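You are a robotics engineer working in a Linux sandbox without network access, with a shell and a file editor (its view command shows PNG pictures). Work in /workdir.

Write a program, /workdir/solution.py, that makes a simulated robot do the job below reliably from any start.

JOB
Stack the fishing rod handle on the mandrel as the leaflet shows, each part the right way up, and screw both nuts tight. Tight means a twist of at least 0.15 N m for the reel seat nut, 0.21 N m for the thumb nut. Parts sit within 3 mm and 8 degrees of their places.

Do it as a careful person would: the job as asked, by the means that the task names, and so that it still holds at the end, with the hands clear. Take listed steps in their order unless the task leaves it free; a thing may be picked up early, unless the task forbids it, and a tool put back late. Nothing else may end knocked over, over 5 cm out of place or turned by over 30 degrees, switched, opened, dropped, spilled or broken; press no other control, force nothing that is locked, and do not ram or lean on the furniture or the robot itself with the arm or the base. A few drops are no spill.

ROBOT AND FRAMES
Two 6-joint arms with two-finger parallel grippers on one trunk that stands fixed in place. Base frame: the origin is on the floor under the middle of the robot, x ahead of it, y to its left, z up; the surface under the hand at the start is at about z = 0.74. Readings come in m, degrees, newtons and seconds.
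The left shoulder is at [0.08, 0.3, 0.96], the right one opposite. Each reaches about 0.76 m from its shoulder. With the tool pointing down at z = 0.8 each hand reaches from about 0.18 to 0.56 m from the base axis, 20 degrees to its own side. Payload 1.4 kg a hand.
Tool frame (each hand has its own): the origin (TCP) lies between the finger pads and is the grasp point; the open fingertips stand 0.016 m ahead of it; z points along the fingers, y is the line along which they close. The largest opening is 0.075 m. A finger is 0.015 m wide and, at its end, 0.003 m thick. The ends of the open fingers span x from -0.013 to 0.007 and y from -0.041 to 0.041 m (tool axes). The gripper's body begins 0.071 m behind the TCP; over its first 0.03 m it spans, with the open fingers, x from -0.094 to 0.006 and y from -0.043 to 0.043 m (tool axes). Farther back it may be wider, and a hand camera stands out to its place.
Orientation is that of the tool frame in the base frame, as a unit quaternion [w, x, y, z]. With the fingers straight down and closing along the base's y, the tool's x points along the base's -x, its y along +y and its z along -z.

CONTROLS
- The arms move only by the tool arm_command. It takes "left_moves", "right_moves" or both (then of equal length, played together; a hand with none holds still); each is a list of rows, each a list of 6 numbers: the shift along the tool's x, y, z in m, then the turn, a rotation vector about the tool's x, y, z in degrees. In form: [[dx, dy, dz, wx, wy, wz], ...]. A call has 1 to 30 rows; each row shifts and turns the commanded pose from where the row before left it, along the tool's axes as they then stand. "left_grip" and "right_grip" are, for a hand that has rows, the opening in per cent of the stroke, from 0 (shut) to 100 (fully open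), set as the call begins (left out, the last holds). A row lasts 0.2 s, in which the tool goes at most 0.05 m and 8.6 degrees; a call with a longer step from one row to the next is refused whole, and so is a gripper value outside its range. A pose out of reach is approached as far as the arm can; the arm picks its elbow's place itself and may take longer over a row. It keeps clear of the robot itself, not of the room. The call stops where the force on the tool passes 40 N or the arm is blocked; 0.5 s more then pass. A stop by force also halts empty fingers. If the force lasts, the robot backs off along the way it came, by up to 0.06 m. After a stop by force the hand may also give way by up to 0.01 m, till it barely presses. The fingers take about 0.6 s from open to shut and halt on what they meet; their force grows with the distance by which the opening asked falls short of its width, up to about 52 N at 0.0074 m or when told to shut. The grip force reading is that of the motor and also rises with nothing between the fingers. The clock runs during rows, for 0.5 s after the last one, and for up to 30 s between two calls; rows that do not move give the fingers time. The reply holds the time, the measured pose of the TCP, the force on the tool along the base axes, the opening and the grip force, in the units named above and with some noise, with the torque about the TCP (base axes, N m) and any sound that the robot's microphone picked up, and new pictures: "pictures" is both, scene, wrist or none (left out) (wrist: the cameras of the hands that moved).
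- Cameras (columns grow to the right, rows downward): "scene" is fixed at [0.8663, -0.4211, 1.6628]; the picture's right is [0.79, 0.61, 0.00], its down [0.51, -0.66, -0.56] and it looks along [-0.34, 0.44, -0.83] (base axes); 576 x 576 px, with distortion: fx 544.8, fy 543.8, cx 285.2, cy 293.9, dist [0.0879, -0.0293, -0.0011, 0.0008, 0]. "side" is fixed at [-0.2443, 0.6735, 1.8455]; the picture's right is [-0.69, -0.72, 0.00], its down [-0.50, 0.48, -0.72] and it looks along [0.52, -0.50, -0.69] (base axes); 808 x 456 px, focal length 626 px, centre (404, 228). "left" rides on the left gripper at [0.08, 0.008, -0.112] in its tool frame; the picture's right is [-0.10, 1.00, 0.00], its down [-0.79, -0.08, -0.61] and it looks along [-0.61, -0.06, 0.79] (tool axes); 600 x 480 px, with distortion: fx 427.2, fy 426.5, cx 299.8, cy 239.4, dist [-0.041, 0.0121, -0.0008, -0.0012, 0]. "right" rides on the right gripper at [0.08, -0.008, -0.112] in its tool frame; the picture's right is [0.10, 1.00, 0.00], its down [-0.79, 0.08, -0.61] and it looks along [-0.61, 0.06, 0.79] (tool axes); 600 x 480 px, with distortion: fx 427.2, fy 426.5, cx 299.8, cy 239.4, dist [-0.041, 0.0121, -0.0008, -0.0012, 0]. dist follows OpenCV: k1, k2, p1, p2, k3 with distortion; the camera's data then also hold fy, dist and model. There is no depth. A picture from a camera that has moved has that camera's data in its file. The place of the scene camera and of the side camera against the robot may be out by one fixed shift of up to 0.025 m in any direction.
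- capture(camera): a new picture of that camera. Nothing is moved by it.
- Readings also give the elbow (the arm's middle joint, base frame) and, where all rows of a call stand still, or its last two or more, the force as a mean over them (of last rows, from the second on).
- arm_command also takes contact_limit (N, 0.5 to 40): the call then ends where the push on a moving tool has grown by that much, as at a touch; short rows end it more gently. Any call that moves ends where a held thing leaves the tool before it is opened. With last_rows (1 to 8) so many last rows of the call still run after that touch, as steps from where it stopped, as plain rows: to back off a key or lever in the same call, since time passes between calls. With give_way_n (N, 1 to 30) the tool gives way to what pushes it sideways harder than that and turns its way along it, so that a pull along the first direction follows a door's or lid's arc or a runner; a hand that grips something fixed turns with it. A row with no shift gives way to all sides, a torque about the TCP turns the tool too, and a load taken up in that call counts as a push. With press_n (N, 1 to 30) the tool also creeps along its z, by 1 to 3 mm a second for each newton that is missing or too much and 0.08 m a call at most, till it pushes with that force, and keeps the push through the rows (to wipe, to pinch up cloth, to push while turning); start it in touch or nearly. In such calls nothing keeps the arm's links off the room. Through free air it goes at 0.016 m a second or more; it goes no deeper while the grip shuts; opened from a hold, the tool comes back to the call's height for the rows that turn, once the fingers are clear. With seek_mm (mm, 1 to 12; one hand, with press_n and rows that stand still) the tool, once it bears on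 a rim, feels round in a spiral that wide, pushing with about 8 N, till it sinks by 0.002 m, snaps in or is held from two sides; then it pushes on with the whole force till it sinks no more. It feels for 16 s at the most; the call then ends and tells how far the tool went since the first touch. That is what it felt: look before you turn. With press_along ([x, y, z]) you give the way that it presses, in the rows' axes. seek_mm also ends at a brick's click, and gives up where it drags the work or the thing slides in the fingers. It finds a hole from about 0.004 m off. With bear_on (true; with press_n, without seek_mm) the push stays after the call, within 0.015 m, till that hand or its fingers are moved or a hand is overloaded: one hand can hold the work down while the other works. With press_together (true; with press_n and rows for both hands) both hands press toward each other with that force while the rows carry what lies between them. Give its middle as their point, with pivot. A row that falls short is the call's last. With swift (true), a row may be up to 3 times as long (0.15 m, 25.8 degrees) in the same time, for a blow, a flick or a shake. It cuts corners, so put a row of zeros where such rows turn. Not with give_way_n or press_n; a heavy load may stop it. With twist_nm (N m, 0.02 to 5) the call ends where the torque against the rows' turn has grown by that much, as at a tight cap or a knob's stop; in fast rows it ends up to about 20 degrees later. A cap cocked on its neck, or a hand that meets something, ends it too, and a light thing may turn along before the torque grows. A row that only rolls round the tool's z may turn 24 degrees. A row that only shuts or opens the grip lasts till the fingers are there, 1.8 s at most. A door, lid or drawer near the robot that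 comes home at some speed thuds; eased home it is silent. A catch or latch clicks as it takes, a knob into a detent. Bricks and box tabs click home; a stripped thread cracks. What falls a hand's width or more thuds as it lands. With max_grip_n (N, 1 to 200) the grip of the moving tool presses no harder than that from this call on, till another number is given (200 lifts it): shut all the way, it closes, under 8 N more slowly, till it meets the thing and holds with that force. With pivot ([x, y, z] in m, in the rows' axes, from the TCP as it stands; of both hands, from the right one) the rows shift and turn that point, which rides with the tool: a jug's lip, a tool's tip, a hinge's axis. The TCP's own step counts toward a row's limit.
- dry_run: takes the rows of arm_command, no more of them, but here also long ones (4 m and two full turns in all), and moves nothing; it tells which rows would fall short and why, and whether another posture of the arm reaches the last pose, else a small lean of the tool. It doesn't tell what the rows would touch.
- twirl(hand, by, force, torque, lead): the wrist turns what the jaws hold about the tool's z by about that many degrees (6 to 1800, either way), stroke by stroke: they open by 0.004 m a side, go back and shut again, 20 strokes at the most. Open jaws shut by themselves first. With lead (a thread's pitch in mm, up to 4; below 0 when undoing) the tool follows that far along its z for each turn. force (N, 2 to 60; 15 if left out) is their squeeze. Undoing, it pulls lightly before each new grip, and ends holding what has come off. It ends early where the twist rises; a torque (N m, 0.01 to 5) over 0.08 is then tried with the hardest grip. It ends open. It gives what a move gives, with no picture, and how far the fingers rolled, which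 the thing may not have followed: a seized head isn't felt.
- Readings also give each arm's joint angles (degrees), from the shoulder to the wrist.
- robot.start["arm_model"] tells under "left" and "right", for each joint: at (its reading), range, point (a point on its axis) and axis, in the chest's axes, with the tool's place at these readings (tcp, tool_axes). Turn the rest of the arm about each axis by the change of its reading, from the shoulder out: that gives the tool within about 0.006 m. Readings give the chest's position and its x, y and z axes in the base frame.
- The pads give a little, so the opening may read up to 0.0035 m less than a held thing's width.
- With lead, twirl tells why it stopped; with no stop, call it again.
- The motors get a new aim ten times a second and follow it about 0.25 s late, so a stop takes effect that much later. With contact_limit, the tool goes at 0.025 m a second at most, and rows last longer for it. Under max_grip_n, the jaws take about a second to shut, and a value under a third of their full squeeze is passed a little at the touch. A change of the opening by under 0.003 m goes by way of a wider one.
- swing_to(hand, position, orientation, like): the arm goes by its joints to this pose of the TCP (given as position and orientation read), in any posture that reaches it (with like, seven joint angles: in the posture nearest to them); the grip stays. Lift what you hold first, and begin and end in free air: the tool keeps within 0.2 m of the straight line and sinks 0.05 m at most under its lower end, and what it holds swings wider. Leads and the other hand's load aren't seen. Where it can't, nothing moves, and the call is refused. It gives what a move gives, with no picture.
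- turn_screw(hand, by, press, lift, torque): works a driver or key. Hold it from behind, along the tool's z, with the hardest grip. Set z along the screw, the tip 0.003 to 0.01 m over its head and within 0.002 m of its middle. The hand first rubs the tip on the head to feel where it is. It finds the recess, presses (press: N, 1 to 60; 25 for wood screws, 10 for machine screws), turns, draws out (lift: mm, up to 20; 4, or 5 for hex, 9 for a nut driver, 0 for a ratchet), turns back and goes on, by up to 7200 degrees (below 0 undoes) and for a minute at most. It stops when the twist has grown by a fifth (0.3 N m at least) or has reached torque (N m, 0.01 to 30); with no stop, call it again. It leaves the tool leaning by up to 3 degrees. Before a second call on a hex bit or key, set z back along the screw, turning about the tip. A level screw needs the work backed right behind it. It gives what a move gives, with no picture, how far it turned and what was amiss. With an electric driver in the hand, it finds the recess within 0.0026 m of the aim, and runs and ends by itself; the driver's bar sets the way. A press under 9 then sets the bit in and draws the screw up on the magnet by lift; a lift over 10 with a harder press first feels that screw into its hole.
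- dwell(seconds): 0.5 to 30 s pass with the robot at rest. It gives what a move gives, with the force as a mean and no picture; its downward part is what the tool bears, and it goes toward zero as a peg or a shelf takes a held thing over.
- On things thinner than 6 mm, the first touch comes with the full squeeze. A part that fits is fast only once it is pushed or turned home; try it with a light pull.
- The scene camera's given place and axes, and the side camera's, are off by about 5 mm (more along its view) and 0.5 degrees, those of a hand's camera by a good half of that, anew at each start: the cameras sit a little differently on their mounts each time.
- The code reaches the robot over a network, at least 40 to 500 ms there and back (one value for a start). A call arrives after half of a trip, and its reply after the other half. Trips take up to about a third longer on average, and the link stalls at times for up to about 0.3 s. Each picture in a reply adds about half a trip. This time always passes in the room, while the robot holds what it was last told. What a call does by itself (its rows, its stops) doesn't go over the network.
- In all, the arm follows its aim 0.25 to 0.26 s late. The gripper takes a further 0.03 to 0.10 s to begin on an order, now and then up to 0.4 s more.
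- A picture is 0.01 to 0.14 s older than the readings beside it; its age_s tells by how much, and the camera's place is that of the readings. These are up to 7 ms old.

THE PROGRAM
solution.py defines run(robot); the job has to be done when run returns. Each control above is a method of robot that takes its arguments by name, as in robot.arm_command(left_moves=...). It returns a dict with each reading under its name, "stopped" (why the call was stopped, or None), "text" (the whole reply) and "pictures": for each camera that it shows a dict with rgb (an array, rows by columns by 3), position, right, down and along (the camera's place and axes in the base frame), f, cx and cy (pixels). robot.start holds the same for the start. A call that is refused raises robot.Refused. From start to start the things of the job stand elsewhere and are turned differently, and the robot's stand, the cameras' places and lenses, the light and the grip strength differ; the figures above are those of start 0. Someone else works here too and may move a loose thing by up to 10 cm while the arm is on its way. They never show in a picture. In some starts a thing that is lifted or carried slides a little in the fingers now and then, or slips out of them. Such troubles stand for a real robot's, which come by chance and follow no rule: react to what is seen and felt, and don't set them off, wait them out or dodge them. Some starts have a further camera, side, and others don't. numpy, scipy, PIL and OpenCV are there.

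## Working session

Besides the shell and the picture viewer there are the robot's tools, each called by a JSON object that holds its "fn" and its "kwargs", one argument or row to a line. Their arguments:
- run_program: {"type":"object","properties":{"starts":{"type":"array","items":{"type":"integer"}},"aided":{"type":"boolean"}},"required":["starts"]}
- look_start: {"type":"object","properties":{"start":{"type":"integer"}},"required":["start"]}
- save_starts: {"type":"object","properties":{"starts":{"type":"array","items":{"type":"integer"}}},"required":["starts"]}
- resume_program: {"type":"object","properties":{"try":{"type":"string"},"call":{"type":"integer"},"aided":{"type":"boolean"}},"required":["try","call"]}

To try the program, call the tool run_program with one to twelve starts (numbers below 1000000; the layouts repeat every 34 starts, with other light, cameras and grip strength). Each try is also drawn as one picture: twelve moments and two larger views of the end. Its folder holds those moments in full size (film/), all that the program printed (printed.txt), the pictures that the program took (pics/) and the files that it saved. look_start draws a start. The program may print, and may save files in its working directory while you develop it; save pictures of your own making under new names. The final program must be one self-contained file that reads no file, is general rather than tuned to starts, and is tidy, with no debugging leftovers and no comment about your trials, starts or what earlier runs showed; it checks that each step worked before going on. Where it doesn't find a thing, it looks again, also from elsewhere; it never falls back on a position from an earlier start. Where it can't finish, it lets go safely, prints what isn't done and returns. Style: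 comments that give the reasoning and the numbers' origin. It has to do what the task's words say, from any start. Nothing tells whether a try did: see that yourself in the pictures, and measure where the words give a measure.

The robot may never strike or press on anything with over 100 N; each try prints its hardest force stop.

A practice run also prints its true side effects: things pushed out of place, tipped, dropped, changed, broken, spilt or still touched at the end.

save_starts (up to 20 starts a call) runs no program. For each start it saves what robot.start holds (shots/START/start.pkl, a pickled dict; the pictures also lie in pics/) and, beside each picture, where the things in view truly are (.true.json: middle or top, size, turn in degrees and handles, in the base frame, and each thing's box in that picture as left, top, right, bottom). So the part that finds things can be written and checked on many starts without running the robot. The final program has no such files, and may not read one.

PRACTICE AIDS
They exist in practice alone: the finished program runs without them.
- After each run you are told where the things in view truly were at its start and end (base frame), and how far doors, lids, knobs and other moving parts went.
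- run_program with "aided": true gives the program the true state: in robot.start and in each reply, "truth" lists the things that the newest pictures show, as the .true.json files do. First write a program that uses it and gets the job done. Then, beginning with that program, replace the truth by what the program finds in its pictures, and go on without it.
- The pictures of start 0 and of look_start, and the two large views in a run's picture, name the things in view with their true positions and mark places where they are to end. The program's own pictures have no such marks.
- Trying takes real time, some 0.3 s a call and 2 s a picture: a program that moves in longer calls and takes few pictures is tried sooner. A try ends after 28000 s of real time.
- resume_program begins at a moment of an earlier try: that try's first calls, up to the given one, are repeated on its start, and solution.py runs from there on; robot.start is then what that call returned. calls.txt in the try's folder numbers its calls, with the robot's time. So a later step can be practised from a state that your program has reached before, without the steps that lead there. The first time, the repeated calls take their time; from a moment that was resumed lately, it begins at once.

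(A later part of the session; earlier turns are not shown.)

{"fn": "run_program", "kwargs": {
  "starts": [26,27,28,29,30,31,32,33,34,35,36,37]
}}

```text
start 26: the program ran to its end; ended at 1116 s after 744 calls; force stops 0; side effects: none; picture: runs/033_start26/film.png
truly, at the start (base frame, m): butt cap middle [0.452, 0.242, 0.758], turned -95.0 degrees; dark burl ring middle [0.554, 0.363, 0.755], turned -95.0 degrees; cork ring middle [0.458, 0.307, 0.762], turned -95.0 degrees; green burl ring middle [0.542, 0.233, 0.755], turned -95.0 degrees; cork ring middle [0.464, 0.371, 0.762], turned -95.0 degrees; red burl ring middle [0.548, 0.298, 0.755], turned -95.0 degrees; trim ring middle [0.44, -0.221, 0.753], turned -88.0 degrees; reel seat middle [0.532, -0.283, 0.793], turned -88.0 degrees; wooden insert middle [0.401, 0.067, 0.759], turned -88.0 degrees; sliding hood middle [0.442, -0.286, 0.755], turned -88.0 degrees; cushion ring middle [0.495, -0.154, 0.759], turned -88.0 degrees; tapered foregrip middle [0.503, 0.302, 0.764], turned -95.0 degrees; winding check middle [0.485, -0.219, 0.753], turned -88.0 degrees; clamp washer middle [0.438, -0.156, 0.758], turned -88.0 degrees; reel seat nut middle [0.533, -0.218, 0.754], turned -88.0 degrees; thumb nut middle [0.538, -0.041, 0.747], turned -84.0 degrees
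truly, at the end (base frame, m): butt cap middle [0.5, 0.06, 0.773], turned -125.0 degrees; dark burl ring middle [0.5, 0.06, 0.788], turned -136.0 degrees; cork ring middle [0.5, 0.06, 0.807], turned -126.0 degrees; green burl ring middle [0.5, 0.06, 0.826], turned -123.0 degrees; cork ring middle [0.5, 0.06, 0.845], turned -137.0 degrees; red burl ring middle [0.5, 0.06, 0.864], turned -137.0 degrees; trim ring middle [0.501, 0.06, 0.875], turned -68.0 degrees; reel seat middle [0.5, 0.06, 0.923], turned -48.0 degrees; wooden insert middle [0.5, 0.061, 0.914], turned -85.0 degrees; sliding hood middle [0.5, 0.06, 0.939], turned -58.0 degrees; cushion ring middle [0.5, 0.06, 0.948], turned -5.0 degrees; tapered foregrip middle [0.501, 0.06, 0.982], turned -127.0 degrees; winding check middle [0.5, 0.06, 1.001], turned -66.0 degrees; clamp washer middle [0.5, 0.06, 1.006], turned -52.0 degrees; reel seat nut middle [0.5, 0.06, 0.955], turned -76.0 degrees; thumb nut middle [0.5, 0.06, 1.014], turned -177.0 degrees
cushion ring: it left the fingers
cushion ring: it isn't on the rod
All parts are stacked and both nuts are tight.

start 27: the program ran to its end; ended at 2928 s after 824 calls; force stops 1, the hardest at 56 N; side effects: none; picture: runs/033_start27/film.png
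truly, at the start (base frame, m): butt cap middle [0.558, 0.231, 0.758], turned -68.0 degrees; dark burl ring middle [0.593, 0.385, 0.755], turned -68.0 degrees; cork ring middle [0.534, 0.291, 0.762], turned -68.0 degrees; green burl ring middle [0.642, 0.264, 0.755], turned -68.0 degrees; cork ring middle [0.51, 0.351, 0.762], turned -68.0 degrees; red burl ring middle [0.618, 0.325, 0.755], turned -68.0 degrees; trim ring middle [0.374, -0.205, 0.753], turned -96.0 degrees; reel seat middle [0.458, -0.278, 0.793], turned -96.0 degrees; wooden insert middle [0.375, 0.147, 0.759], turned -96.0 degrees; sliding hood middle [0.368, -0.269, 0.755], turned -96.0 degrees; cushion ring middle [0.437, -0.145, 0.759], turned -96.0 degrees; tapered foregrip middle [0.576, 0.308, 0.764], turned -68.0 degrees; winding check middle [0.419, -0.209, 0.753], turned -96.0 degrees; clamp washer middle [0.381, -0.14, 0.758], turned -96.0 degrees; reel seat nut middle [0.467, -0.213, 0.754], turned -96.0 degrees; thumb nut middle [0.363, -0.038, 0.747], turned -91.0 degrees
truly, at the end (base frame, m): butt cap middle [0.5, 0.06, 0.773], turned -67.0 degrees; dark burl ring middle [0.5, 0.06, 0.788], turned -90.0 degrees; cork ring middle [0.5, 0.06, 0.807], turned -126.0 degrees; green burl ring middle [0.5, 0.06, 0.826], turned -126.0 degrees; cork ring middle [0.5, 0.06, 0.845], turned -163.0 degrees; red burl ring middle [0.499, 0.06, 0.864], turned -131.0 degrees; trim ring middle [0.5, 0.061, 0.874], turned 153.0 degrees; reel seat middle [0.5, 0.06, 0.922], turned -149.0 degrees; wooden insert middle [0.5, 0.06, 0.913], turned 174.0 degrees; sliding hood middle [0.5, 0.06, 0.939], turned -161.0 degrees; cushion ring middle [0.5, 0.06, 0.947], turned -141.0 degrees; tapered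 foregrip middle [0.5, 0.06, 0.981], turned 175.0 degrees; winding check middle [0.5, 0.06, 1.001], turned -149.0 degrees; clamp washer middle [0.5, 0.06, 1.006], turned -28.0 degrees; reel seat nut middle [0.5, 0.06, 0.955], turned -171.0 degrees; thumb nut middle [0.501, 0.064, 1.027], turned 68.0 degrees
thumb nut: it left the fingers
thumb nut: it isn't on the rod
thumb nut: it isn't where it was
thumb nut: it isn't on the rod
thumb nut: stopped in row 14 (right hand): the force on the tool passed its limit at 56 N (the readings are from after the stop); the commanded pose is now the measured one
thumb nut: it isn't where it was
thumb nut: it isn't where it was
thumb nut: it isn't where it was
thumb nut: it isn't where it was
thumb nut: out of reach
thumb nut: out of reach
Stopped: ten attempts failed. Not done: thumb nut.

start 28: the program ran to its end; ended at 1447 s after 822 calls; force stops 0; side effects: none; picture: runs/033_start28/film.png
truly, at the start (base frame, m): butt cap middle [0.547, 0.246, 0.758], turned -99.0 degrees; dark burl ring middle [0.656, 0.361, 0.755], turned -99.0 degrees; cork ring middle [0.557, 0.31, 0.762], turned -99.0 degrees; green burl ring middle [0.636, 0.233, 0.755], turned -99.0 degrees; cork ring middle [0.567, 0.375, 0.762], turned -99.0 degrees; red burl ring middle [0.646, 0.297, 0.755], turned -99.0 degrees; trim ring middle [0.438, -0.219, 0.753], turned -87.0 degrees; reel seat middle [0.532, -0.279, 0.793], turned -87.0 degrees; wooden insert middle [0.464, 0.171, 0.759], turned -107.0 degrees; sliding hood middle [0.442, -0.284, 0.755], turned -87.0 degrees; cushion ring middle [0.491, -0.151, 0.759], turned -87.0 degrees; tapered foregrip middle [0.602, 0.304, 0.764], turned -99.0 degrees; winding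 check middle [0.483, -0.216, 0.753], turned -87.0 degrees; clamp washer middle [0.434, -0.154, 0.758], turned -87.0 degrees; reel seat nut middle [0.531, -0.214, 0.754], turned -87.0 degrees; thumb nut middle [0.356, 0.06, 0.747], turned -83.0 degrees
truly, at the end (base frame, m): butt cap middle [0.5, 0.06, 0.773], turned -136.0 degrees; dark burl ring middle [0.5, 0.06, 0.788], turned -136.0 degrees; cork ring middle [0.5, 0.06, 0.807], turned -134.0 degrees; green burl ring middle [0.5, 0.06, 0.826], turned -121.0 degrees; cork ring middle [0.5, 0.06, 0.845], turned -137.0 degrees; red burl ring middle [0.5, 0.06, 0.864], turned -63.0 degrees; trim ring middle [0.501, 0.06, 0.875], turned -60.0 degrees; reel seat middle [0.5, 0.06, 0.923], turned -68.0 degrees; wooden insert middle [0.5, 0.06, 0.914], turned -145.0 degrees; sliding hood middle [0.5, 0.061, 0.939], turned -75.0 degrees; cushion ring middle [0.5, 0.061, 0.948], turned -78.0 degrees; tapered foregrip middle [0.5, 0.06, 0.982], turned -128.0 degrees; winding check middle [0.501, 0.06, 1.001], turned -68.0 degrees; clamp washer middle [0.5, 0.06, 1.007], turned -51.0 degrees; reel seat nut middle [0.5, 0.06, 0.955], turned -100.0 degrees; thumb nut middle [0.5, 0.06, 1.014], turned -175.0 degrees
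butt cap: it isn't where it was
red burl ring: it left the fingers
red burl ring: it isn't on the rod
sliding hood: it left the fingers
All parts are stacked and both nuts are tight.

start 29: the program ran to its end; ended at 978 s after 595 calls; force stops 7, the hardest at 46 N; side effects: none; picture: runs/033_start29/film.png
truly, at the start (base frame, m): butt cap middle [0.54, 0.25, 0.758], turned -91.0 degrees; dark burl ring middle [0.633, 0.378, 0.755], turned -91.0 degrees; cork ring middle [0.542, 0.315, 0.762], turned -91.0 degrees; green burl ring middle [0.63, 0.248, 0.755], turned -91.0 degrees; cork ring middle [0.543, 0.38, 0.762], turned -91.0 degrees; red burl ring middle [0.632, 0.313, 0.755], turned -91.0 degrees; trim ring middle [0.398, -0.2, 0.753], turned -90.0 degrees; reel seat middle [0.488, -0.264, 0.793], turned -90.0 degrees; wooden insert middle [0.444, 0.2, 0.759], turned -104.0 degrees; sliding hood middle [0.398, -0.265, 0.755], turned -90.0 degrees; cushion ring middle [0.455, -0.134, 0.759], turned -90.0 degrees; tapered foregrip middle [0.587, 0.314, 0.764], turned -91.0 degrees; winding check middle [0.443, -0.199, 0.753], turned -90.0 degrees; clamp washer middle [0.398, -0.135, 0.758], turned -90.0 degrees; reel seat nut middle [0.491, -0.199, 0.754], turned -90.0 degrees; thumb nut middle [0.466, -0.036, 0.747], turned -76.0 degrees
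truly, at the end (base frame, m): butt cap middle [0.5, 0.06, 0.773], turned -121.0 degrees; dark burl ring middle [0.5, 0.06, 0.788], turned -139.0 degrees; cork ring middle [0.5, 0.06, 0.845], turned -122.0 degrees; green burl ring middle [0.5, 0.06, 0.826], turned -122.0 degrees; cork ring middle [0.5, 0.06, 0.807], turned -136.0 degrees; red burl ring middle [0.5, 0.06, 0.864], turned -136.0 degrees; trim ring middle [0.5, 0.06, 0.874], turned -69.0 degrees; reel seat middle [0.501, 0.06, 0.922], turned -148.0 degrees; wooden insert middle [0.501, 0.059, 0.913], turned 142.0 degrees; sliding hood middle [0.501, 0.06, 0.939], turned -163.0 degrees; cushion ring middle [0.501, 0.06, 0.947], turned -154.0 degrees; tapered foregrip middle [0.5, 0.06, 0.981], turned 111.0 degrees; winding check middle [0.436, -0.089, 0.744], turned -39.0 degrees; clamp washer middle [0.398, -0.135, 0.758], turned -90.0 degrees; reel seat nut middle [0.501, 0.06, 0.955], turned -152.0 degrees; thumb nut middle [0.466, -0.036, 0.747], turned -76.0 degrees
reel seat nut: it stands elsewhere than planned
reel seat nut: it isn't where it was
winding check: it left the fingers
winding check: it isn't on the rod
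winding check: stopped in row 14 (left hand): the force on the tool passed its limit at 42 N (the readings are from after the stop); the commanded pose is now the measured one
winding check: stopped in row 3 (left hand): the force on the tool passed its limit at 44 N (the readings are from after the stop); the commanded pose is now the measured one
winding check: stopped in row 10 (right hand): the arm was blocked (forearm on something outside); the commanded pose is now the measured one
winding check: stopped in row 13 (left hand): the force on the tool passed its limit at 40 N (the readings are from after the stop); the commanded pose is now the measured one
winding check: stopped in row 14 (right hand): the arm was blocked (forearm on something outside); the commanded pose is now the measured one
winding check: stopped in row 13 (left hand): the force on the tool passed its limit at 40 N (the readings are from after the stop); the commanded pose is now the measured one
winding check: stopped in row 13 (right hand): the force on the tool passed its limit at 40 N (the readings are from after the stop); the commanded pose is now the measured one
winding check: stopped in row 13 (left hand): the force on the tool passed its limit at 46 N (the readings are from after the stop); the commanded pose is now the measured one
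winding check: stopped in row 13 (right hand): the force on the tool passed its limit at 40 N (the readings are from after the stop); the commanded pose is now the measured one
Stopped: ten attempts failed. Not done: winding check, clamp washer, thumb nut.

start 30: the program ran to its end; ended at 1272 s after 838 calls; force stops 0; side effects: none; picture: runs/033_start30/film.png
truly, at the start (base frame, m): butt cap middle [0.391, 0.233, 0.758], turned -79.0 degrees; dark burl ring middle [0.455, 0.377, 0.755], turned -79.0 degrees; cork ring middle [0.379, 0.296, 0.762], turned -79.0 degrees; green burl ring middle [0.479, 0.25, 0.755], turned -79.0 degrees; cork ring middle [0.367, 0.36, 0.762], turned -79.0 degrees; red burl ring middle [0.467, 0.313, 0.755], turned -79.0 degrees; trim ring middle [0.424, -0.195, 0.753], turned -86.0 degrees; reel seat middle [0.519, -0.253, 0.793], turned -86.0 degrees; wooden insert middle [0.398, 0.048, 0.759], turned -73.0 degrees; sliding hood middle [0.429, -0.26, 0.755], turned -86.0 degrees; cushion ring middle [0.476, -0.126, 0.759], turned -86.0 degrees; tapered foregrip middle [0.423, 0.305, 0.764], turned -79.0 degrees; winding check middle [0.469, -0.192, 0.753], turned -86.0 degrees; clamp washer middle [0.419, -0.13, 0.758], turned -86.0 degrees; reel seat nut middle [0.517, -0.188, 0.754], turned -86.0 degrees; thumb nut middle [0.556, -0.039, 0.747], turned -108.0 degrees
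truly, at the end (base frame, m): butt cap middle [0.5, 0.06, 0.773], turned -99.0 degrees; dark burl ring middle [0.501, 0.06, 0.788], turned -50.0 degrees; cork ring middle [0.5, 0.06, 0.807], turned -107.0 degrees; green burl ring middle [0.5, 0.06, 0.826], turned -99.0 degrees; cork ring middle [0.5, 0.06, 0.845], turned -135.0 degrees; red burl ring middle [0.5, 0.06, 0.864], turned -30.0 degrees; trim ring middle [0.5, 0.06, 0.875], turned -67.0 degrees; reel seat middle [0.5, 0.06, 0.923], turned -67.0 degrees; wooden insert middle [0.5, 0.06, 0.914], turned -68.0 degrees; sliding hood middle [0.5, 0.06, 0.939], turned -69.0 degrees; cushion ring middle [0.5, 0.06, 0.948], turned -74.0 degrees; tapered foregrip middle [0.5, 0.06, 0.982], turned -103.0 degrees; winding check middle [0.5, 0.06, 1.001], turned -33.0 degrees; clamp washer middle [0.5, 0.06, 1.007], turned -34.0 degrees; reel seat nut middle [0.5, 0.06, 0.955], turned -100.0 degrees; thumb nut middle [0.5, 0.06, 1.014], turned 169.0 degrees
dark burl ring: it left the fingers
dark burl ring: it isn't on the rod
dark burl ring: it stands elsewhere than planned
dark burl ring: the fingers didn't close on it
wooden insert: it isn't where it was
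winding check: the fingers didn't close on it
All parts are stacked and both nuts are tight.

start 31: the program ran to its end; ended at 771 s after 441 calls; force stops 0; side effects: none; picture: runs/033_start31/film.png
truly, at the start (base frame, m): butt cap middle [0.375, 0.295, 0.758], turned -114.0 degrees; dark burl ring middle [0.511, 0.376, 0.755], turned -114.0 degrees; cork ring middle [0.402, 0.355, 0.762], turned -114.0 degrees; green burl ring middle [0.457, 0.258, 0.755], turned -114.0 degrees; cork ring middle [0.429, 0.414, 0.762], turned -114.0 degrees; red burl ring middle [0.484, 0.317, 0.755], turned -114.0 degrees; trim ring middle [0.384, -0.197, 0.753], turned -108.0 degrees; reel seat middle [0.45, -0.286, 0.793], turned -108.0 degrees; wooden insert middle [0.437, 0.167, 0.759], turned -95.0 degrees; sliding hood middle [0.364, -0.259, 0.755], turned -108.0 degrees; cushion ring middle [0.458, -0.152, 0.759], turned -108.0 degrees; tapered foregrip middle [0.443, 0.336, 0.764], turned -114.0 degrees; winding check middle [0.427, -0.21, 0.753], turned -108.0 degrees; clamp washer middle [0.403, -0.135, 0.758], turned -108.0 degrees; reel seat nut middle [0.472, -0.225, 0.754], turned -108.0 degrees; thumb nut middle [0.402, -0.028, 0.747], turned -106.0 degrees
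truly, at the end (base frame, m): butt cap middle [0.5, 0.06, 0.773], turned -136.0 degrees; dark burl ring middle [0.5, 0.06, 0.788], turned -144.0 degrees; cork ring middle [0.501, 0.06, 0.807], turned -151.0 degrees; green burl ring middle [0.5, 0.06, 0.826], turned -135.0 degrees; cork ring middle [0.5, 0.06, 0.845], turned -171.0 degrees; red burl ring middle [0.5, 0.06, 0.864], turned -135.0 degrees; trim ring middle [0.5, 0.06, 0.874], turned -84.0 degrees; reel seat middle [0.501, 0.06, 0.922], turned -57.0 degrees; wooden insert middle [0.501, 0.06, 0.913], turned -62.0 degrees; sliding hood middle [0.5, 0.06, 0.939], turned -102.0 degrees; cushion ring middle [0.5, 0.061, 0.947], turned -56.0 degrees; tapered foregrip middle [0.443, 0.336, 0.764], turned -114.0 degrees; winding check middle [0.427, -0.21, 0.753], turned -108.0 degrees; clamp washer middle [0.403, -0.135, 0.758], turned -108.0 degrees; reel seat nut middle [0.47, -0.167, 0.759], turned -91.0 degrees; thumb nut middle [0.402, -0.028, 0.747], turned -106.0 degrees
wooden insert: it isn't where it was
sliding hood: it left the fingers
reel seat nut: it left the fingers
reel seat nut: it isn't on the rod
reel seat nut: it isn't where it was
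reel seat nut: out of reach
reel seat nut: out of reach
reel seat nut: out of reach
reel seat nut: out of reach
reel seat nut: out of reach
reel seat nut: out of reach
reel seat nut: out of reach
reel seat nut: out of reach
Stopped: ten attempts failed. Not done: reel seat nut, tapered foregrip, winding check, clamp washer, thumb nut.

start 32: the program ran to its end; ended at 1324 s after 741 calls; force stops 0; side effects: none; picture: runs/033_start32/film.png
truly, at the start (base frame, m): butt cap middle [0.391, 0.278, 0.758], turned -116.0 degrees; dark burl ring middle [0.528, 0.356, 0.755], turned -116.0 degrees; cork ring middle [0.419, 0.337, 0.762], turned -116.0 degrees; green burl ring middle [0.472, 0.239, 0.755], turned -116.0 degrees; cork ring middle [0.447, 0.395, 0.762], turned -116.0 degrees; red burl ring middle [0.5, 0.298, 0.755], turned -116.0 degrees; trim ring middle [0.47, -0.197, 0.753], turned -112.0 degrees; reel seat middle [0.529, -0.291, 0.793], turned -112.0 degrees; wooden insert middle [0.408, 0.049, 0.759], turned -60.0 degrees; sliding hood middle [0.445, -0.258, 0.755], turned -112.0 degrees; cushion ring middle [0.547, -0.158, 0.759], turned -112.0 degrees; tapered foregrip middle [0.46, 0.317, 0.764], turned -116.0 degrees; winding check middle [0.511, -0.214, 0.753], turned -112.0 degrees; clamp washer middle [0.494, -0.137, 0.758], turned -112.0 degrees; reel seat nut middle [0.556, -0.232, 0.754], turned -112.0 degrees; thumb nut middle [0.367, -0.018, 0.747], turned -70.0 degrees
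truly, at the end (base frame, m): butt cap middle [0.5, 0.06, 0.773], turned -110.0 degrees; dark burl ring middle [0.5, 0.06, 0.788], turned -151.0 degrees; cork ring middle [0.5, 0.06, 0.807], turned -151.0 degrees; green burl ring middle [0.5, 0.06, 0.826], turned -31.0 degrees; cork ring middle [0.5, 0.06, 0.845], turned 176.0 degrees; red burl ring middle [0.5, 0.06, 0.864], turned 150.0 degrees; trim ring middle [0.5, 0.06, 0.875], turned -86.0 degrees; reel seat middle [0.5, 0.06, 0.923], turned -67.0 degrees; wooden insert middle [0.5, 0.06, 0.914], turned -67.0 degrees; sliding hood middle [0.5, 0.06, 0.939], turned -77.0 degrees; cushion ring middle [0.5, 0.06, 0.948], turned -56.0 degrees; tapered foregrip middle [0.5, 0.06, 0.982], turned -141.0 degrees; winding check middle [0.5, 0.06, 1.001], turned -75.0 degrees; clamp washer middle [0.5, 0.06, 1.007], turned -50.0 degrees; reel seat nut middle [0.5, 0.06, 0.955], turned -97.0 degrees; thumb nut middle [0.5, 0.06, 1.014], turned 179.0 degrees
green burl ring: it left the fingers
green burl ring: it isn't on the rod
All parts are stacked and both nuts are tight.

start 33: the program ran to its end; ended at 1378 s after 715 calls; force stops 0; side effects: none; picture: runs/033_start33/film.png
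truly, at the start (base frame, m): butt cap middle [0.336, 0.288, 0.758], turned -121.0 degrees; dark burl ring middle [0.48, 0.352, 0.755], turned -121.0 degrees; cork ring middle [0.37, 0.343, 0.762], turned -121.0 degrees; green burl ring middle [0.413, 0.241, 0.755], turned -121.0 degrees; cork ring middle [0.404, 0.399, 0.762], turned -121.0 degrees; red burl ring middle [0.447, 0.296, 0.755], turned -121.0 degrees; trim ring middle [0.451, -0.203, 0.753], turned -75.0 degrees; reel seat middle [0.554, -0.243, 0.793], turned -75.0 degrees; wooden insert middle [0.564, 0.139, 0.759], turned -126.0 degrees; sliding hood middle [0.467, -0.266, 0.755], turned -75.0 degrees; cushion ring middle [0.489, -0.126, 0.759], turned -75.0 degrees; tapered foregrip middle [0.408, 0.32, 0.764], turned -121.0 degrees; winding check middle [0.494, -0.192, 0.753], turned -75.0 degrees; clamp washer middle [0.434, -0.141, 0.758], turned -75.0 degrees; reel seat nut middle [0.54, -0.179, 0.754], turned -75.0 degrees; thumb nut middle [0.553, -0.031, 0.747], turned -68.0 degrees
truly, at the end (base frame, m): butt cap middle [0.5, 0.06, 0.773], turned -115.0 degrees; dark burl ring middle [0.5, 0.06, 0.788], turned -158.0 degrees; cork ring middle [0.5, 0.06, 0.845], turned -136.0 degrees; green burl ring middle [0.5, 0.06, 0.826], turned -139.0 degrees; cork ring middle [0.5, 0.06, 0.807], turned -175.0 degrees; red burl ring middle [0.5, 0.06, 0.864], turned 150.0 degrees; trim ring middle [0.5, 0.06, 0.875], turned -49.0 degrees; reel seat middle [0.5, 0.06, 0.923], turned -32.0 degrees; wooden insert middle [0.5, 0.061, 0.914], turned -140.0 degrees; sliding hood middle [0.501, 0.06, 0.939], turned -34.0 degrees; cushion ring middle [0.5, 0.061, 0.948], turned -53.0 degrees; tapered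 foregrip middle [0.5, 0.06, 0.982], turned -153.0 degrees; winding check middle [0.5, 0.06, 1.001], turned -32.0 degrees; clamp washer middle [0.5, 0.06, 1.006], turned -53.0 degrees; reel seat nut middle [0.5, 0.06, 0.955], turned -62.0 degrees; thumb nut middle [0.5, 0.06, 1.014], turned 129.0 degrees
winding check: the fingers didn't close on it
All parts are stacked and both nuts are tight.

start 34: the program ran to its end; ended at 1231 s after 787 calls; force stops 0; side effects: none; picture: runs/033_start34/film.png
truly, at the start (base frame, m): butt cap middle [0.524, 0.262, 0.758], turned -102.0 degrees; dark burl ring middle [0.639, 0.371, 0.755], turned -102.0 degrees; cork ring middle [0.538, 0.326, 0.762], turned -102.0 degrees; green burl ring middle [0.612, 0.244, 0.755], turned -102.0 degrees; cork ring middle [0.551, 0.39, 0.762], turned -102.0 degrees; red burl ring middle [0.626, 0.308, 0.755], turned -102.0 degrees; trim ring middle [0.432, -0.202, 0.753], turned -88.0 degrees; reel seat middle [0.524, -0.264, 0.793], turned -88.0 degrees; wooden insert middle [0.401, 0.141, 0.759], turned -98.0 degrees; sliding hood middle [0.434, -0.267, 0.755], turned -88.0 degrees; cushion ring middle [0.487, -0.135, 0.759], turned -88.0 degrees; tapered foregrip middle [0.582, 0.317, 0.764], turned -102.0 degrees; winding check middle [0.477, -0.2, 0.753], turned -88.0 degrees; clamp washer middle [0.43, -0.137, 0.758], turned -88.0 degrees; reel seat nut middle [0.525, -0.199, 0.754], turned -88.0 degrees; thumb nut middle [0.402, 0.01, 0.747], turned -125.0 degrees
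truly, at the end (base frame, m): butt cap middle [0.5, 0.06, 0.773], turned -136.0 degrees; dark burl ring middle [0.5, 0.06, 0.788], turned -139.0 degrees; cork ring middle [0.5, 0.06, 0.807], turned -139.0 degrees; green burl ring middle [0.5, 0.06, 0.826], turned -127.0 degrees; cork ring middle [0.5, 0.06, 0.845], turned -138.0 degrees; red burl ring middle [0.5, 0.06, 0.864], turned -138.0 degrees; trim ring middle [0.5, 0.06, 0.875], turned -71.0 degrees; reel seat middle [0.5, 0.06, 0.923], turned -65.0 degrees; wooden insert middle [0.5, 0.06, 0.914], turned -150.0 degrees; sliding hood middle [0.5, 0.06, 0.939], turned -68.0 degrees; cushion ring middle [0.5, 0.061, 0.948], turned -71.0 degrees; tapered foregrip middle [0.5, 0.06, 0.982], turned -137.0 degrees; winding check middle [0.5, 0.06, 1.001], turned -71.0 degrees; clamp washer middle [0.5, 0.06, 1.006], turned -56.0 degrees; reel seat nut middle [0.5, 0.06, 0.955], turned -97.0 degrees; thumb nut middle [0.5, 0.06, 1.014], turned 141.0 degrees
wooden insert: it left the fingers
wooden insert: it isn't on the rod
winding check: it left the fingers
All parts are stacked and both nuts are tight.

start 35: the program ran to its end; ended at 1447 s after 799 calls; force stops 0; side effects: none; picture: runs/033_start35/film.png
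truly, at the start (base frame, m): butt cap middle [0.57, 0.25, 0.758], turned -82.0 degrees; dark burl ring middle [0.641, 0.392, 0.755], turned -82.0 degrees; cork ring middle [0.561, 0.315, 0.762], turned -82.0 degrees; green burl ring middle [0.659, 0.263, 0.755], turned -82.0 degrees; cork ring middle [0.552, 0.379, 0.762], turned -82.0 degrees; red burl ring middle [0.65, 0.327, 0.755], turned -82.0 degrees; trim ring middle [0.434, -0.197, 0.753], turned -90.0 degrees; reel seat middle [0.524, -0.261, 0.793], turned -90.0 degrees; wooden insert middle [0.379, 0.035, 0.759], turned -56.0 degrees; sliding hood middle [0.434, -0.262, 0.755], turned -90.0 degrees; cushion ring middle [0.49, -0.132, 0.759], turned -90.0 degrees; tapered foregrip middle [0.605, 0.321, 0.764], turned -82.0 degrees; winding check middle [0.479, -0.197, 0.753], turned -90.0 degrees; clamp washer middle [0.433, -0.132, 0.758], turned -90.0 degrees; reel seat nut middle [0.527, -0.196, 0.754], turned -90.0 degrees; thumb nut middle [0.495, -0.061, 0.747], turned -79.0 degrees
truly, at the end (base frame, m): butt cap middle [0.5, 0.06, 0.773], turned -101.0 degrees; dark burl ring middle [0.5, 0.06, 0.788], turned -101.0 degrees; cork ring middle [0.501, 0.06, 0.807], turned -110.0 degrees; green burl ring middle [0.5, 0.06, 0.826], turned -101.0 degrees; cork ring middle [0.5, 0.06, 0.845], turned -120.0 degrees; red burl ring middle [0.5, 0.06, 0.864], turned -100.0 degrees; trim ring middle [0.5, 0.06, 0.875], turned -66.0 degrees; reel seat middle [0.5, 0.06, 0.923], turned -67.0 degrees; wooden insert middle [0.5, 0.06, 0.914], turned -72.0 degrees; sliding hood middle [0.499, 0.06, 0.939], turned -85.0 degrees; cushion ring middle [0.5, 0.061, 0.948], turned 175.0 degrees; tapered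 foregrip middle [0.5, 0.06, 0.982], turned -101.0 degrees; winding check middle [0.5, 0.06, 1.001], turned 104.0 degrees; clamp washer middle [0.5, 0.06, 1.006], turned -51.0 degrees; reel seat nut middle [0.5, 0.06, 0.955], turned -98.0 degrees; thumb nut middle [0.5, 0.06, 1.014], turned -174.0 degrees
winding check: it left the fingers
winding check: it isn't on the rod
winding check: it left the fingers
All parts are stacked and both nuts are tight.

start 36: the program ran to its end; ended at 1486 s after 835 calls; force stops 0; side effects: none; picture: runs/033_start36/film.png
truly, at the start (base frame, m): butt cap middle [0.558, 0.209, 0.758], turned -75.0 degrees; dark burl ring middle [0.611, 0.358, 0.755], turned -75.0 degrees; cork ring middle [0.541, 0.271, 0.762], turned -75.0 degrees; green burl ring middle [0.645, 0.232, 0.755], turned -75.0 degrees; cork ring middle [0.524, 0.334, 0.762], turned -75.0 degrees; red burl ring middle [0.628, 0.295, 0.755], turned -75.0 degrees; trim ring middle [0.418, -0.204, 0.753], turned -81.0 degrees; reel seat middle [0.517, -0.254, 0.793], turned -81.0 degrees; wooden insert middle [0.383, 0.166, 0.759], turned -117.0 degrees; sliding hood middle [0.429, -0.268, 0.755], turned -81.0 degrees; cushion ring middle [0.464, -0.131, 0.759], turned -81.0 degrees; tapered foregrip middle [0.585, 0.283, 0.764], turned -75.0 degrees; winding check middle [0.463, -0.197, 0.753], turned -81.0 degrees; clamp washer middle [0.408, -0.14, 0.758], turned -81.0 degrees; reel seat nut middle [0.51, -0.189, 0.754], turned -81.0 degrees; thumb nut middle [0.345, 0.035, 0.747], turned -122.0 degrees
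truly, at the end (base frame, m): butt cap middle [0.5, 0.06, 0.773], turned -85.0 degrees; dark burl ring middle [0.5, 0.06, 0.788], turned -92.0 degrees; cork ring middle [0.5, 0.06, 0.845], turned -100.0 degrees; green burl ring middle [0.5, 0.06, 0.826], turned -100.0 degrees; cork ring middle [0.5, 0.06, 0.807], turned -103.0 degrees; red burl ring middle [0.5, 0.06, 0.864], turned -99.0 degrees; trim ring middle [0.501, 0.06, 0.875], turned -57.0 degrees; reel seat middle [0.5, 0.06, 0.923], turned -67.0 degrees; wooden insert middle [0.5, 0.06, 0.914], turned -146.0 degrees; sliding hood middle [0.5, 0.06, 0.939], turned -63.0 degrees; cushion ring middle [0.5, 0.06, 0.948], turned 156.0 degrees; tapered foregrip middle [0.5, 0.06, 0.982], turned -61.0 degrees; winding check middle [0.5, 0.059, 1.001], turned -66.0 degrees; clamp washer middle [0.5, 0.06, 1.006], turned -48.0 degrees; reel seat nut middle [0.5, 0.06, 0.955], turned -105.0 degrees; thumb nut middle [0.5, 0.06, 1.014], turned 146.0 degrees
cushion ring: it left the fingers
cushion ring: it isn't on the rod
cushion ring: the fingers didn't close on it
tapered foregrip: it left the fingers
All parts are stacked and both nuts are tight.

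start 37: the program ran to its end; ended at 1216 s after 704 calls; force stops 0; side effects: none; picture: runs/033_start37/film.png
truly, at the start (base frame, m): butt cap middle [0.401, 0.268, 0.758], turned -100.0 degrees; dark burl ring middle [0.512, 0.381, 0.755], turned -100.0 degrees; cork ring middle [0.412, 0.332, 0.762], turned -100.0 degrees; green burl ring middle [0.49, 0.253, 0.755], turned -100.0 degrees; cork ring middle [0.423, 0.396, 0.762], turned -100.0 degrees; red burl ring middle [0.501, 0.317, 0.755], turned -100.0 degrees; trim ring middle [0.464, -0.18, 0.753], turned -89.0 degrees; reel seat middle [0.556, -0.242, 0.793], turned -89.0 degrees; wooden insert middle [0.399, 0.123, 0.759], turned -61.0 degrees; sliding hood middle [0.466, -0.245, 0.755], turned -89.0 degrees; cushion ring middle [0.519, -0.113, 0.759], turned -89.0 degrees; tapered foregrip middle [0.457, 0.324, 0.764], turned -100.0 degrees; winding check middle [0.509, -0.179, 0.753], turned -89.0 degrees; clamp washer middle [0.462, -0.115, 0.758], turned -89.0 degrees; reel seat nut middle [0.557, -0.177, 0.754], turned -89.0 degrees; thumb nut middle [0.366, 0.047, 0.747], turned -112.0 degrees
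truly, at the end (base frame, m): butt cap middle [0.5, 0.06, 0.773], turned -135.0 degrees; dark burl ring middle [0.5, 0.06, 0.788], turned -138.0 degrees; cork ring middle [0.5, 0.06, 0.807], turned -135.0 degrees; green burl ring middle [0.5, 0.06, 0.826], turned -122.0 degrees; cork ring middle [0.5, 0.06, 0.845], turned -137.0 degrees; red burl ring middle [0.5, 0.06, 0.864], turned 151.0 degrees; trim ring middle [0.5, 0.06, 0.875], turned -65.0 degrees; reel seat middle [0.5, 0.06, 0.923], turned -67.0 degrees; wooden insert middle [0.5, 0.06, 0.914], turned -68.0 degrees; sliding hood middle [0.5, 0.06, 0.939], turned -65.0 degrees; cushion ring middle [0.5, 0.06, 0.948], turned -90.0 degrees; tapered foregrip middle [0.5, 0.06, 0.982], turned -134.0 degrees; winding check middle [0.5, 0.06, 1.001], turned -86.0 degrees; clamp washer middle [0.5, 0.06, 1.006], turned -50.0 degrees; reel seat nut middle [0.5, 0.06, 0.955], turned -89.0 degrees; thumb nut middle [0.5, 0.06, 1.014], turned 149.0 degrees
cushion ring: it left the fingers
winding check: it left the fingers
All parts are stacked and both nuts are tight.
```

```bash
cd /workdir; awk '/^== thumb/{f=1} f' runs/033_start27/out.txt | grep -v ' cap ' | cut -c1-135 | grep -v '^search' | head -120
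```

```text
== thumb nut
plan right 41 0 49 0 0.0
travel left [0, 2, 4] 3.3 [0.1 0. ]
  #607 arm t972/2745 L13 [322.5 342.3 952. ] F[0.1 0.1 0.7] Tz-0.02 g74.9/0
travel right [0, 4] 3.8 [0.]
  #608 arm t976/2747 R11 [336.1 -64.6 816.3] F[0.6 0.3 0.2] Tz-0.01 g45.9/0
sight 0.9 0.39 [-0.7  0.7  0.6]
  #610 arm t978/2750 R5 [359.9 -44.3 772.3] F[ 0.2 -0.3  1.7] Tz0.0 g45.9/0
sight 0.73 0.76 [ 2.9  1.4 -0.5]
foot [360.9 -37.2 740.3] [0.2 0.7 0.4]
  #612 arm t979/2752 R2 [359.8 -45.2 758.6] F[-0.7 -0.5  0.6] Tz0.02 g45.9/0
  #613 arm t980/2752 R1 [360.1 -46.5 754.1] F[-0.7 -0.3  1.6] Tz0.0 g45.9/0
  #614 arm t981/2753 R1 [359.7 -45.  754.4] F[0.  0.1 0.2] Tz0.02 g45.9/0
  #615 arm t983/2755 R1 [359.5 -45.2 753.9] F[-0.5 -0.1  0.1] Tz-0.02 g28.1/21
  #616 arm t985/2757 R6 [359.2 -46.4 799.1] F[ 1.4  0.6 -2.3] Tz0.02 g28.1/21
travel right [0, 9, 6] 6.2 [0.  1.2]
  #617 arm t988/2761 R15 [416.7 -11.3 995.2] F[-1.7 -0.3  0.6] Tz0.0 g2.6/0 stopped in row 9 (right hand): the held thing left the tool
PRINT thumb nut: it left the fingers
  #618 arm t989/2762 R1 [416.6 -11.6 996.4] F[-0.9 -0.6 -0.7] Tz0.01 g45.9/0
  #619 arm t991/2763 R4 [ 386.   -37.3 1021.6] F[0.9 1.7 1.4] Tz0.01 g45.9/0
travel right [0, 4] 1.4 [0.]
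  #620 arm t993/2765 R6 [ 454.1   16.9 1053.5] F[-1.3 -0.4 -0.6] Tz0.02 g45.9/0
home thumb nut 0.07 [-1.1  1.1 -0.7] 0.95
travel right [0, 4] 5.4 [0.]
  #622 arm t997/2768 R15 [ 319.7 -337.8  946.7] F[0.5 0.6 0.6] Tz-0.04 g74.9/0
travel left [0, 4] 4.2 [0.]
  #623 arm t1000/2771 L12 [ 446.5   89.4 1060.6] F[-0.1 -0.3 -0.1] Tz0.03 g48.8/0
home thumb nut 0.4 [-0.1 -0.1  2.4] 1.87
PRINT thumb nut: it isn't on the rod
== thumb nut
travel right [0, 4] 3.4 [0.]
  #625 arm t1004/2774 R11 [294.  -99.7 876.8] F[-1.6 -1.  -0.3] Tz-0.03 g74.9/0
travel right [0, 6] 3.6 [0.]
  #627 arm t1037/2839 R11 [ 319.9 -342.1  945. ] F[-0.5 -0.2 -0.1] Tz-0.01 g74.9/0
travel left [0, 4] 3.2 [0.]
  #628 arm t1040/2841 L10 [382.6 -12.8 860.5] F[-0.4  0.2 -0.1] Tz0.02 g74.6/0
inspect 2 0.68 [414.4   1.  743.6] [ 0. -0. 10.] 736.6 []
plan left -40 0 49 0 0.03
travel left [0, 4, 6] 15.1 [ 0.  11.9]
  #630 arm t1050/2854 L14 [388.1  22.6 821.3] F[-0.1  0.5 -0.4] Tz0.05 g47.9/0
sight 0.88 0.67 [ 2.7 -1.1 -4.9]
  #632 arm t1052/2857 L5 [407.2   8.  777.8] F[ 0.1 -0.5  0.8] Tz0.02 g46.2/0
sight 0.56 1.78 [-0.1 -0.2 -3.2]
  #634 arm t1055/2859 L6 [406.4   8.1 821. ] F[ 0.8 -0.9 -1.1] Tz0.01 g46.2/0
PRINT thumb nut: it isn't where it was
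== thumb nut
travel left [0, 4, 6] 13.1 [7.7 0. ]
  #635 arm t1060/2863 L16 [320.4 340.2 949.6] F[-0.7 -0.8 -0.9] Tz-0.01 g74.9/0
travel right [0, 4] 4.0 [0.]
  #636 arm t1063/2865 R12 [298.6 -67.1 879.7] F[-1.1 -0.5 -0.3] Tz-0.02 g74.9/0
travel right [0, 6] 4.0 [0.]
  #638 arm t1097/2918 R12 [ 319.4 -340.   944.2] F[ 0.2  0.3 -0.7] Tz-0.04 g74.9/0
travel left [0, 4] 5.0 [0.]
  #639 arm t1100/2921 L14 [378.2 -12.5 859.1] F[-1.4  0.7  0.5] Tz-0.02 g74.9/0
inspect 2 0.7 [412.4   0.2 746.3] [-0. -0. 10.] 739.2 []
plan left -52 -12 49 0 0.0
travel left [0, 4, 6] 7.7 [0.  4.1]
  #641 arm t1111/2932 L15 [392.3  29.4 819.8] F[-0.6 -0.3  0.1] Tz0.02 g46.5/0
sight 0.84 0.79 [ 3.3  0.2 -4. ]
  #643 arm t1113/2935 L5 [410.5   8.7 777.8] F[-0.9  0.8  0.3] Tz0.08 g46.5/0
sight 0.63 1.41 [ 2.  -2.6 -3. ]
foot [414.6   2.1 737.3] [ 2.2  1.9 -2.7]
  #645 arm t1114/2937 L2 [412.1   6.8 760.1] F[-0.4  0.5  0.3] Tz-0.01 g46.5/0
  #646 arm t1115/2937 L1 [412.1   5.9 758.4] F[-2.8  5.5  8.1] Tz-0.1 g46.5/0
  #647 arm t1116/2938 L1 [412.2   5.5 758. ] F[-2.9  3.7  7. ] Tz-0.09 g46.5/0
  #648 arm t1117/2939 L1 [412.2   5.8 758.1] F[-1.9  1.7  5.3] Tz-0.08 g46.5/0
  #649 arm t1118/2939 L1 [411.9   5.8 758.1] F[-2.2  2.4  5.7] Tz-0.11 g46.5/0
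  #650 arm t1120/2940 L1 [411.8   5.5 758.3] F[-1.   0.6  2.4] Tz-0.03 g28.1/22
  #651 arm t1122/2942 L6 [408.4  10.2 798.6] F[ 0.4  0.7 -1.1] Tz0.02 g28.1/22
travel left [0, 1, 9, 6] 6.3 [0.  0.  1.1]
  #652 arm t1126/2946 L15 [ 492.5   60.9 1063.4] F[-0.9  0.3 -1.2] Tz-0.01 g28.1/22
travel right [0, 4] 5.5 [1.1]
  #653 arm t1130/2949 R13 [445.6 -39.7 971.5] F[-0.6 -0.7 -0.4] Tz-0.03 g74.9/0
  #654 arm t1130/2949 L1 [ 492.2   62.9 1051.5] F[ 0.8 -1.4  0.9] Tz0.0 g28.1/22
  #655 arm t1131/2950 L1 [ 493.5   63.2 1054.1] F[ 0.2  0.2 -1.6] Tz-0.05 g28.1/21
measure [72.1 91.  60.  57.7 57.6] [ 0.7  1.1  1.1 -0.6] [ 0.4 -0.3  0.6] [-2.  -5.2  0. ]
  #658 arm t1133/2954 L2 [ 495.   64. 1051.] F[-1.5  0.7 -2. ] Tz-0.05 g28.1/22
  #659 arm t1134/2954 L1 [ 496.4   63.1 1050.3] F[ 1.2 -0.9  1.2] Tz0.03 g28.1/21
  #660 arm t1135/2955 L1 [ 496.4   63.2 1049.9] F[ 1.1 -0.2 -0.3] Tz0.02 g28.1/22
  #661 arm t1136/2956 L1 [ 496.4   63.3 1049.8] F[0.2 0.8 0.6] Tz-0.02 g28.1/21
  #662 arm t1138/2957 L4 [ 496.2   63.3 1039.4] F[ 0.4 -1.5 -0.6] Tz-0.03 g28.1/21
slide -2.8 7.6 11.0 0 [ 0.3 -0.1]
  #663 arm t1139/2959 L1 [ 497.1   63.  1041. ] F[-1.1  0.4 -0.4] Tz0.0 g46.2/0
  #664 arm t1140/2959 L4 [ 464.    82.5 1065.5] F[ 1.1 -1.3  0.5] Tz0.0 g46.2/0
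home thumb nut 0.38 [ 2.1  1.1 -2.8] 0.55
travel left [0, 4] 4.4 [0.]
  #666 arm t1144/2962 L13 [318.9 339.6 945.3] F[-0.1 -0.3 -0.8] Tz-0.02 g74.9/0
travel right [0, 4] 1.4 [0.]
  #667 arm t1146/2963 R6 [ 456.1   17.3 1053.7] F[0.6 1.8 0.9] Tz-0.04 g46.9/0
home thumb nut 0.25 [-0.5 -1.  -2.3] 0.38
PRINT thumb nut: it isn't on the rod
== thumb nut
travel right [0, 4] 3.4 [0.]
  #669 arm t1149/2966 R11 [302.2 -69.2 877.7] F[0.5 0.7 0.6] Tz0.01 g74.9/0
travel left [0, 4] 2.0 [0.]
  #671 arm t1182/3017 L8 [278.1 212.7 880.9] F[ 0.4  0.  -0.1] Tz-0.02 g74.9/0
travel left [0, 7, 6] 3.7 [0.  0.1]
  #673 arm t1215/3086 L13 [486.2 165.3 861.5] F[-0.3  0.5 -0.5] Tz0.01 g74.9/0
inspect 2 0.33 [487.2  94.5 756.7] [-10.   -0.4  -0.1] 741.7 []
travel right [0, 6] 2.2 [0.]
  #675 arm t1223/3097 R8 [ 276.2 -216.9  876.9] F[0.9 0.6 0. ] Tz0.03 g74.9/0
travel left [0, 4, 6] 3.9 [0.  0.3]
  #677 arm t1257/3155 L15 [464.8 201.2 879.8] F[-0.4 -0.3 -1. ] Tz-0.03 g74.9/0
travel right [0, 6] 2.6 [0.]
  #679 arm t1287/3196 R9 [ 464.3 -201.6  879. ] F[-1.2 -1.  -0.6] Tz0.0 g74.9/0
travel left [0, 6] 3.2 [0.]
  #681 arm t1320/3255 L10 [271.1 345.2 877.9] F[ 1.1  1.2 -0.1] Tz0.01 g74.9/0
travel right [0, 6] 3.2 [0.]
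  #683 arm t1332/3270 R10 [ 270.4 -343.6  876.3] F[ 0.7 -0.1 -0.6] Tz-0.02 g74.9/0
travel left [0, 6] 2.6 [0.]
  #685 arm t1358/3304 L9 [462.8 348.2 879.4] F[-0.8 -0.4 -0.3] Tz0.03 g74.9/0
travel right [0, 6] 2.6 [0.]
  #687 arm t1366/3313 R9 [ 459.1 -346.1  877.5] F[-1.3 -0.7  0.2] Tz0.02 g74.9/0
travel right [0, 6] 3.9 [0.1]
  #689 arm t1390/3344 R15 [353.4 -93.6 877.8] F[-0.6 -0.4 -0.9] Tz0.03 g74.9/0
travel left [0, 6] 2.4 [0.]
  #691 arm t1410/3369 L12 [318.9 260.9 880.3] F[0.4 0.9 0.3] Tz0.01 g74.9/0
travel right [0, 6] 2.4 [0.]
  #693 arm t1441/3411 R8 [ 321.1 -263.2  879.5] F[0.3 0.4 0. ] Tz-0.01 g74.9/0
travel right [0, 6] 2.4 [0.]
```

View /workdir/runs/033_start27/film.png

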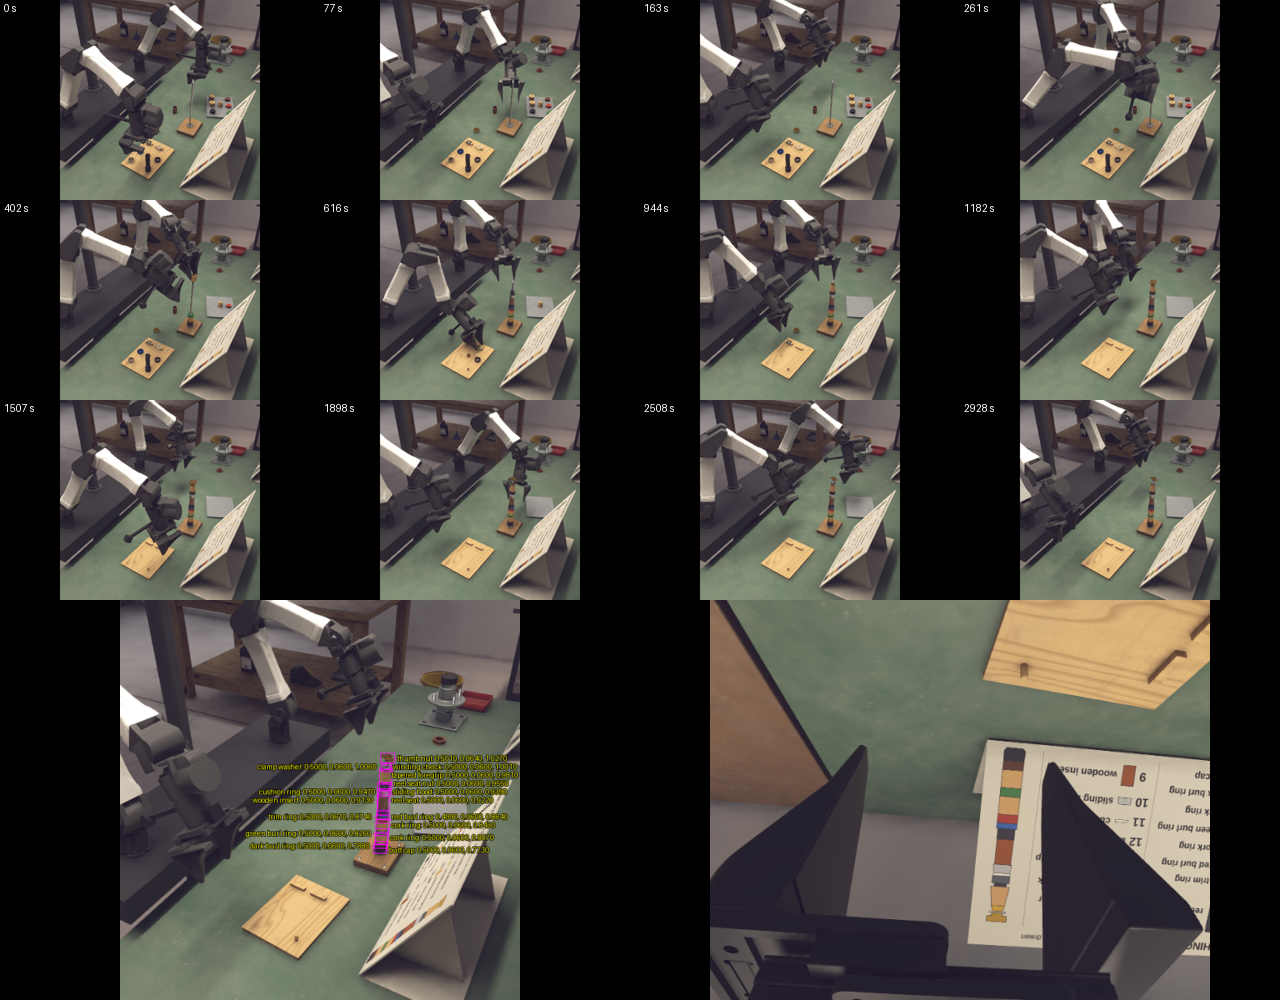

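```bash
cd /workdir; cat dev/cr.py; cat src/g_cal.py | sed -n '95,156p'
```

```text
import sys,re; sys.path.insert(0,'/workdir/dev')
from u import *
def load(p):
    f=open(p,'rb'); L=[]
    while True:
        try: L.append(pickle.load(f))
        except EOFError: return L
if __name__=='__main__':
    ims=[]
    for spec in sys.argv[2:]:
        d,tag,part,*r=spec.split(':')
        for p in sorted(glob.glob(f'/workdir/runs/{d.replace("_","_start")}/crops.pkl' if '/' not in d else d+'/crops.pkl')):
            L=[x for x in load(p) if re.search(tag,x[1]) and re.search(part,x[2])]
            if r and '-' in r[0][1:]: a,b=map(int,r[0].split('-')); L=[x for x in L if a<=x[0]<=b]
            elif r: L=L[::int(r[0])]
            ims+=[x[3] for x in L]
    print(len(ims)); grid(ims[:80],int(sys.argv[1]))
    places, best = [], {}
    for sighting in sorted(sightings, key=lambda sighting: -sighting.score):
        at = along_ray(sighting.view, sighting.frame()[:3, 3], sighting.part.level)[:2]
        near = [k for k, place in enumerate(places) if np.linalg.norm(place - at) < 14 * MM]
        if not near:
            places.append(at)
        key = near[0] if near else len(places) - 1, sighting.part.name
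        best.setdefault(key, {}).setdefault(sighting.view, sighting)
    evidence = np.array([[sum((sighting.score - 0.6) ** 2 for sighting in best.get((k, part.name), {}).values())
                          for part in parts] for k in range(len(places))]).reshape(len(places), len(parts))
    agreed = []
    for k, p in zip(*linear_sum_assignment(-evidence)):
        if evidence[k, p] > 0.2 ** 2:
            for sighting in best[k, parts[p].name].values():
                agreed.append(copy(sighting))
                agreed[-1].part = parts[p]
    return agreed


def likeness(part, views, fits):
    """How well outline and colour speak for the part: 0.6 to 0.9 for the real one, less if little of it shows."""
    shares = [seen_outline(view, part.shape, seen.frame, 2 * MM)[2] for view, seen in zip(views, fits)]
    marks = [0.6 * seen.score + 0.4 * seen.exactness - 0.12 * colour_fault(view, part, seen.frame)
             for view, seen in zip(views, fits)]
    # A ring that leans away shows as a few straight lines, like many other things; and it needs a prop.
    propped = 0.25 < abs(fits[0].frame[2, 2]) < 0.99
    return np.dot(shares, marks) / max(sum(shares), 0.3 + 0.5 * len(views)) - 0.1 * propped


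def any_way_up(view, part, spot):
    """Fits of the part over a spot, best first: upright, propped on an edge, on its side, upside down."""
    shape, along = part.shape, sight_axes(view, spot)[2]
    reach = max(shape.height / 2, shape.radius)
    fits = []
    for lean in (0, 30, 60, 93, 180) if shape.height > 5 * MM else (0, 20):
        found = []
        # From one yaw to the next, no point of the outline moves by more than about 3 mm.
        count = int(2 * np.pi * reach * np.sin(np.radians(lean)) / (3 * MM)) + 1
        for yaw in np.linspace(0, 360, count, endpoint=False):
            frame = leaning(spot, yaw, lean) @ pose(-shape.middle)
            across = unit(np.cross(along, frame[:3, 2]))
            shifts = lattice((across, shape.radius, MM), (np.cross(across, along), reach, reach / 14))
            scores, share = shift_scores(view, shape, frame, shifts, 4 * MM)
            found.append((scores.max() * min(share / 0.6, 1), moved(frame, shifts[scores.argmax()])))
        for _, frame in sorted(found, key=lambda pair: -pair[0])[:3]:
            # One view can't tell the table from a tray, so the part is set between the two.
            middle = apply(frame, shape.middle)
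            resting = along_ray(view, middle, middle[2] - shape.lowest(frame) + (TABLE_Z + TRAY_Z) / 2)
            spread = [6 * MM] * 3 + [0.15 if lean % 180 else 0.005] * 3
            fits.append(fit([view], shape, moved(frame, resting - middle), spread))
    return sorted(fits, key=lambda seen: -likeness(part, [view], [seen]))


def examine(views, part, spot):
    """The likeness and the frame of the part in the pose near a spot that all views bear out best."""
    found = []
    for guess in [seen.frame for view in views for seen in any_way_up(view, part, spot)[:4]]:
        sightings = [Sighting(view, part, locate(view, part.shape, guess, 14 * MM, 8 * MM)) for view in views]
        frame = moved(guess, triangulate(sightings, guess[2, 3], 10 * MM) - guess[:3, 3])
        found.append((likeness(part, views, [locate(view, part.shape, frame, 2 * MM, 2 * MM) for view in views]), frame))
    # In doubt a part stands as it was laid out.
    return max(found, key=lambda pair: pair[0] + 0.01 * pair[1][2, 2])
```

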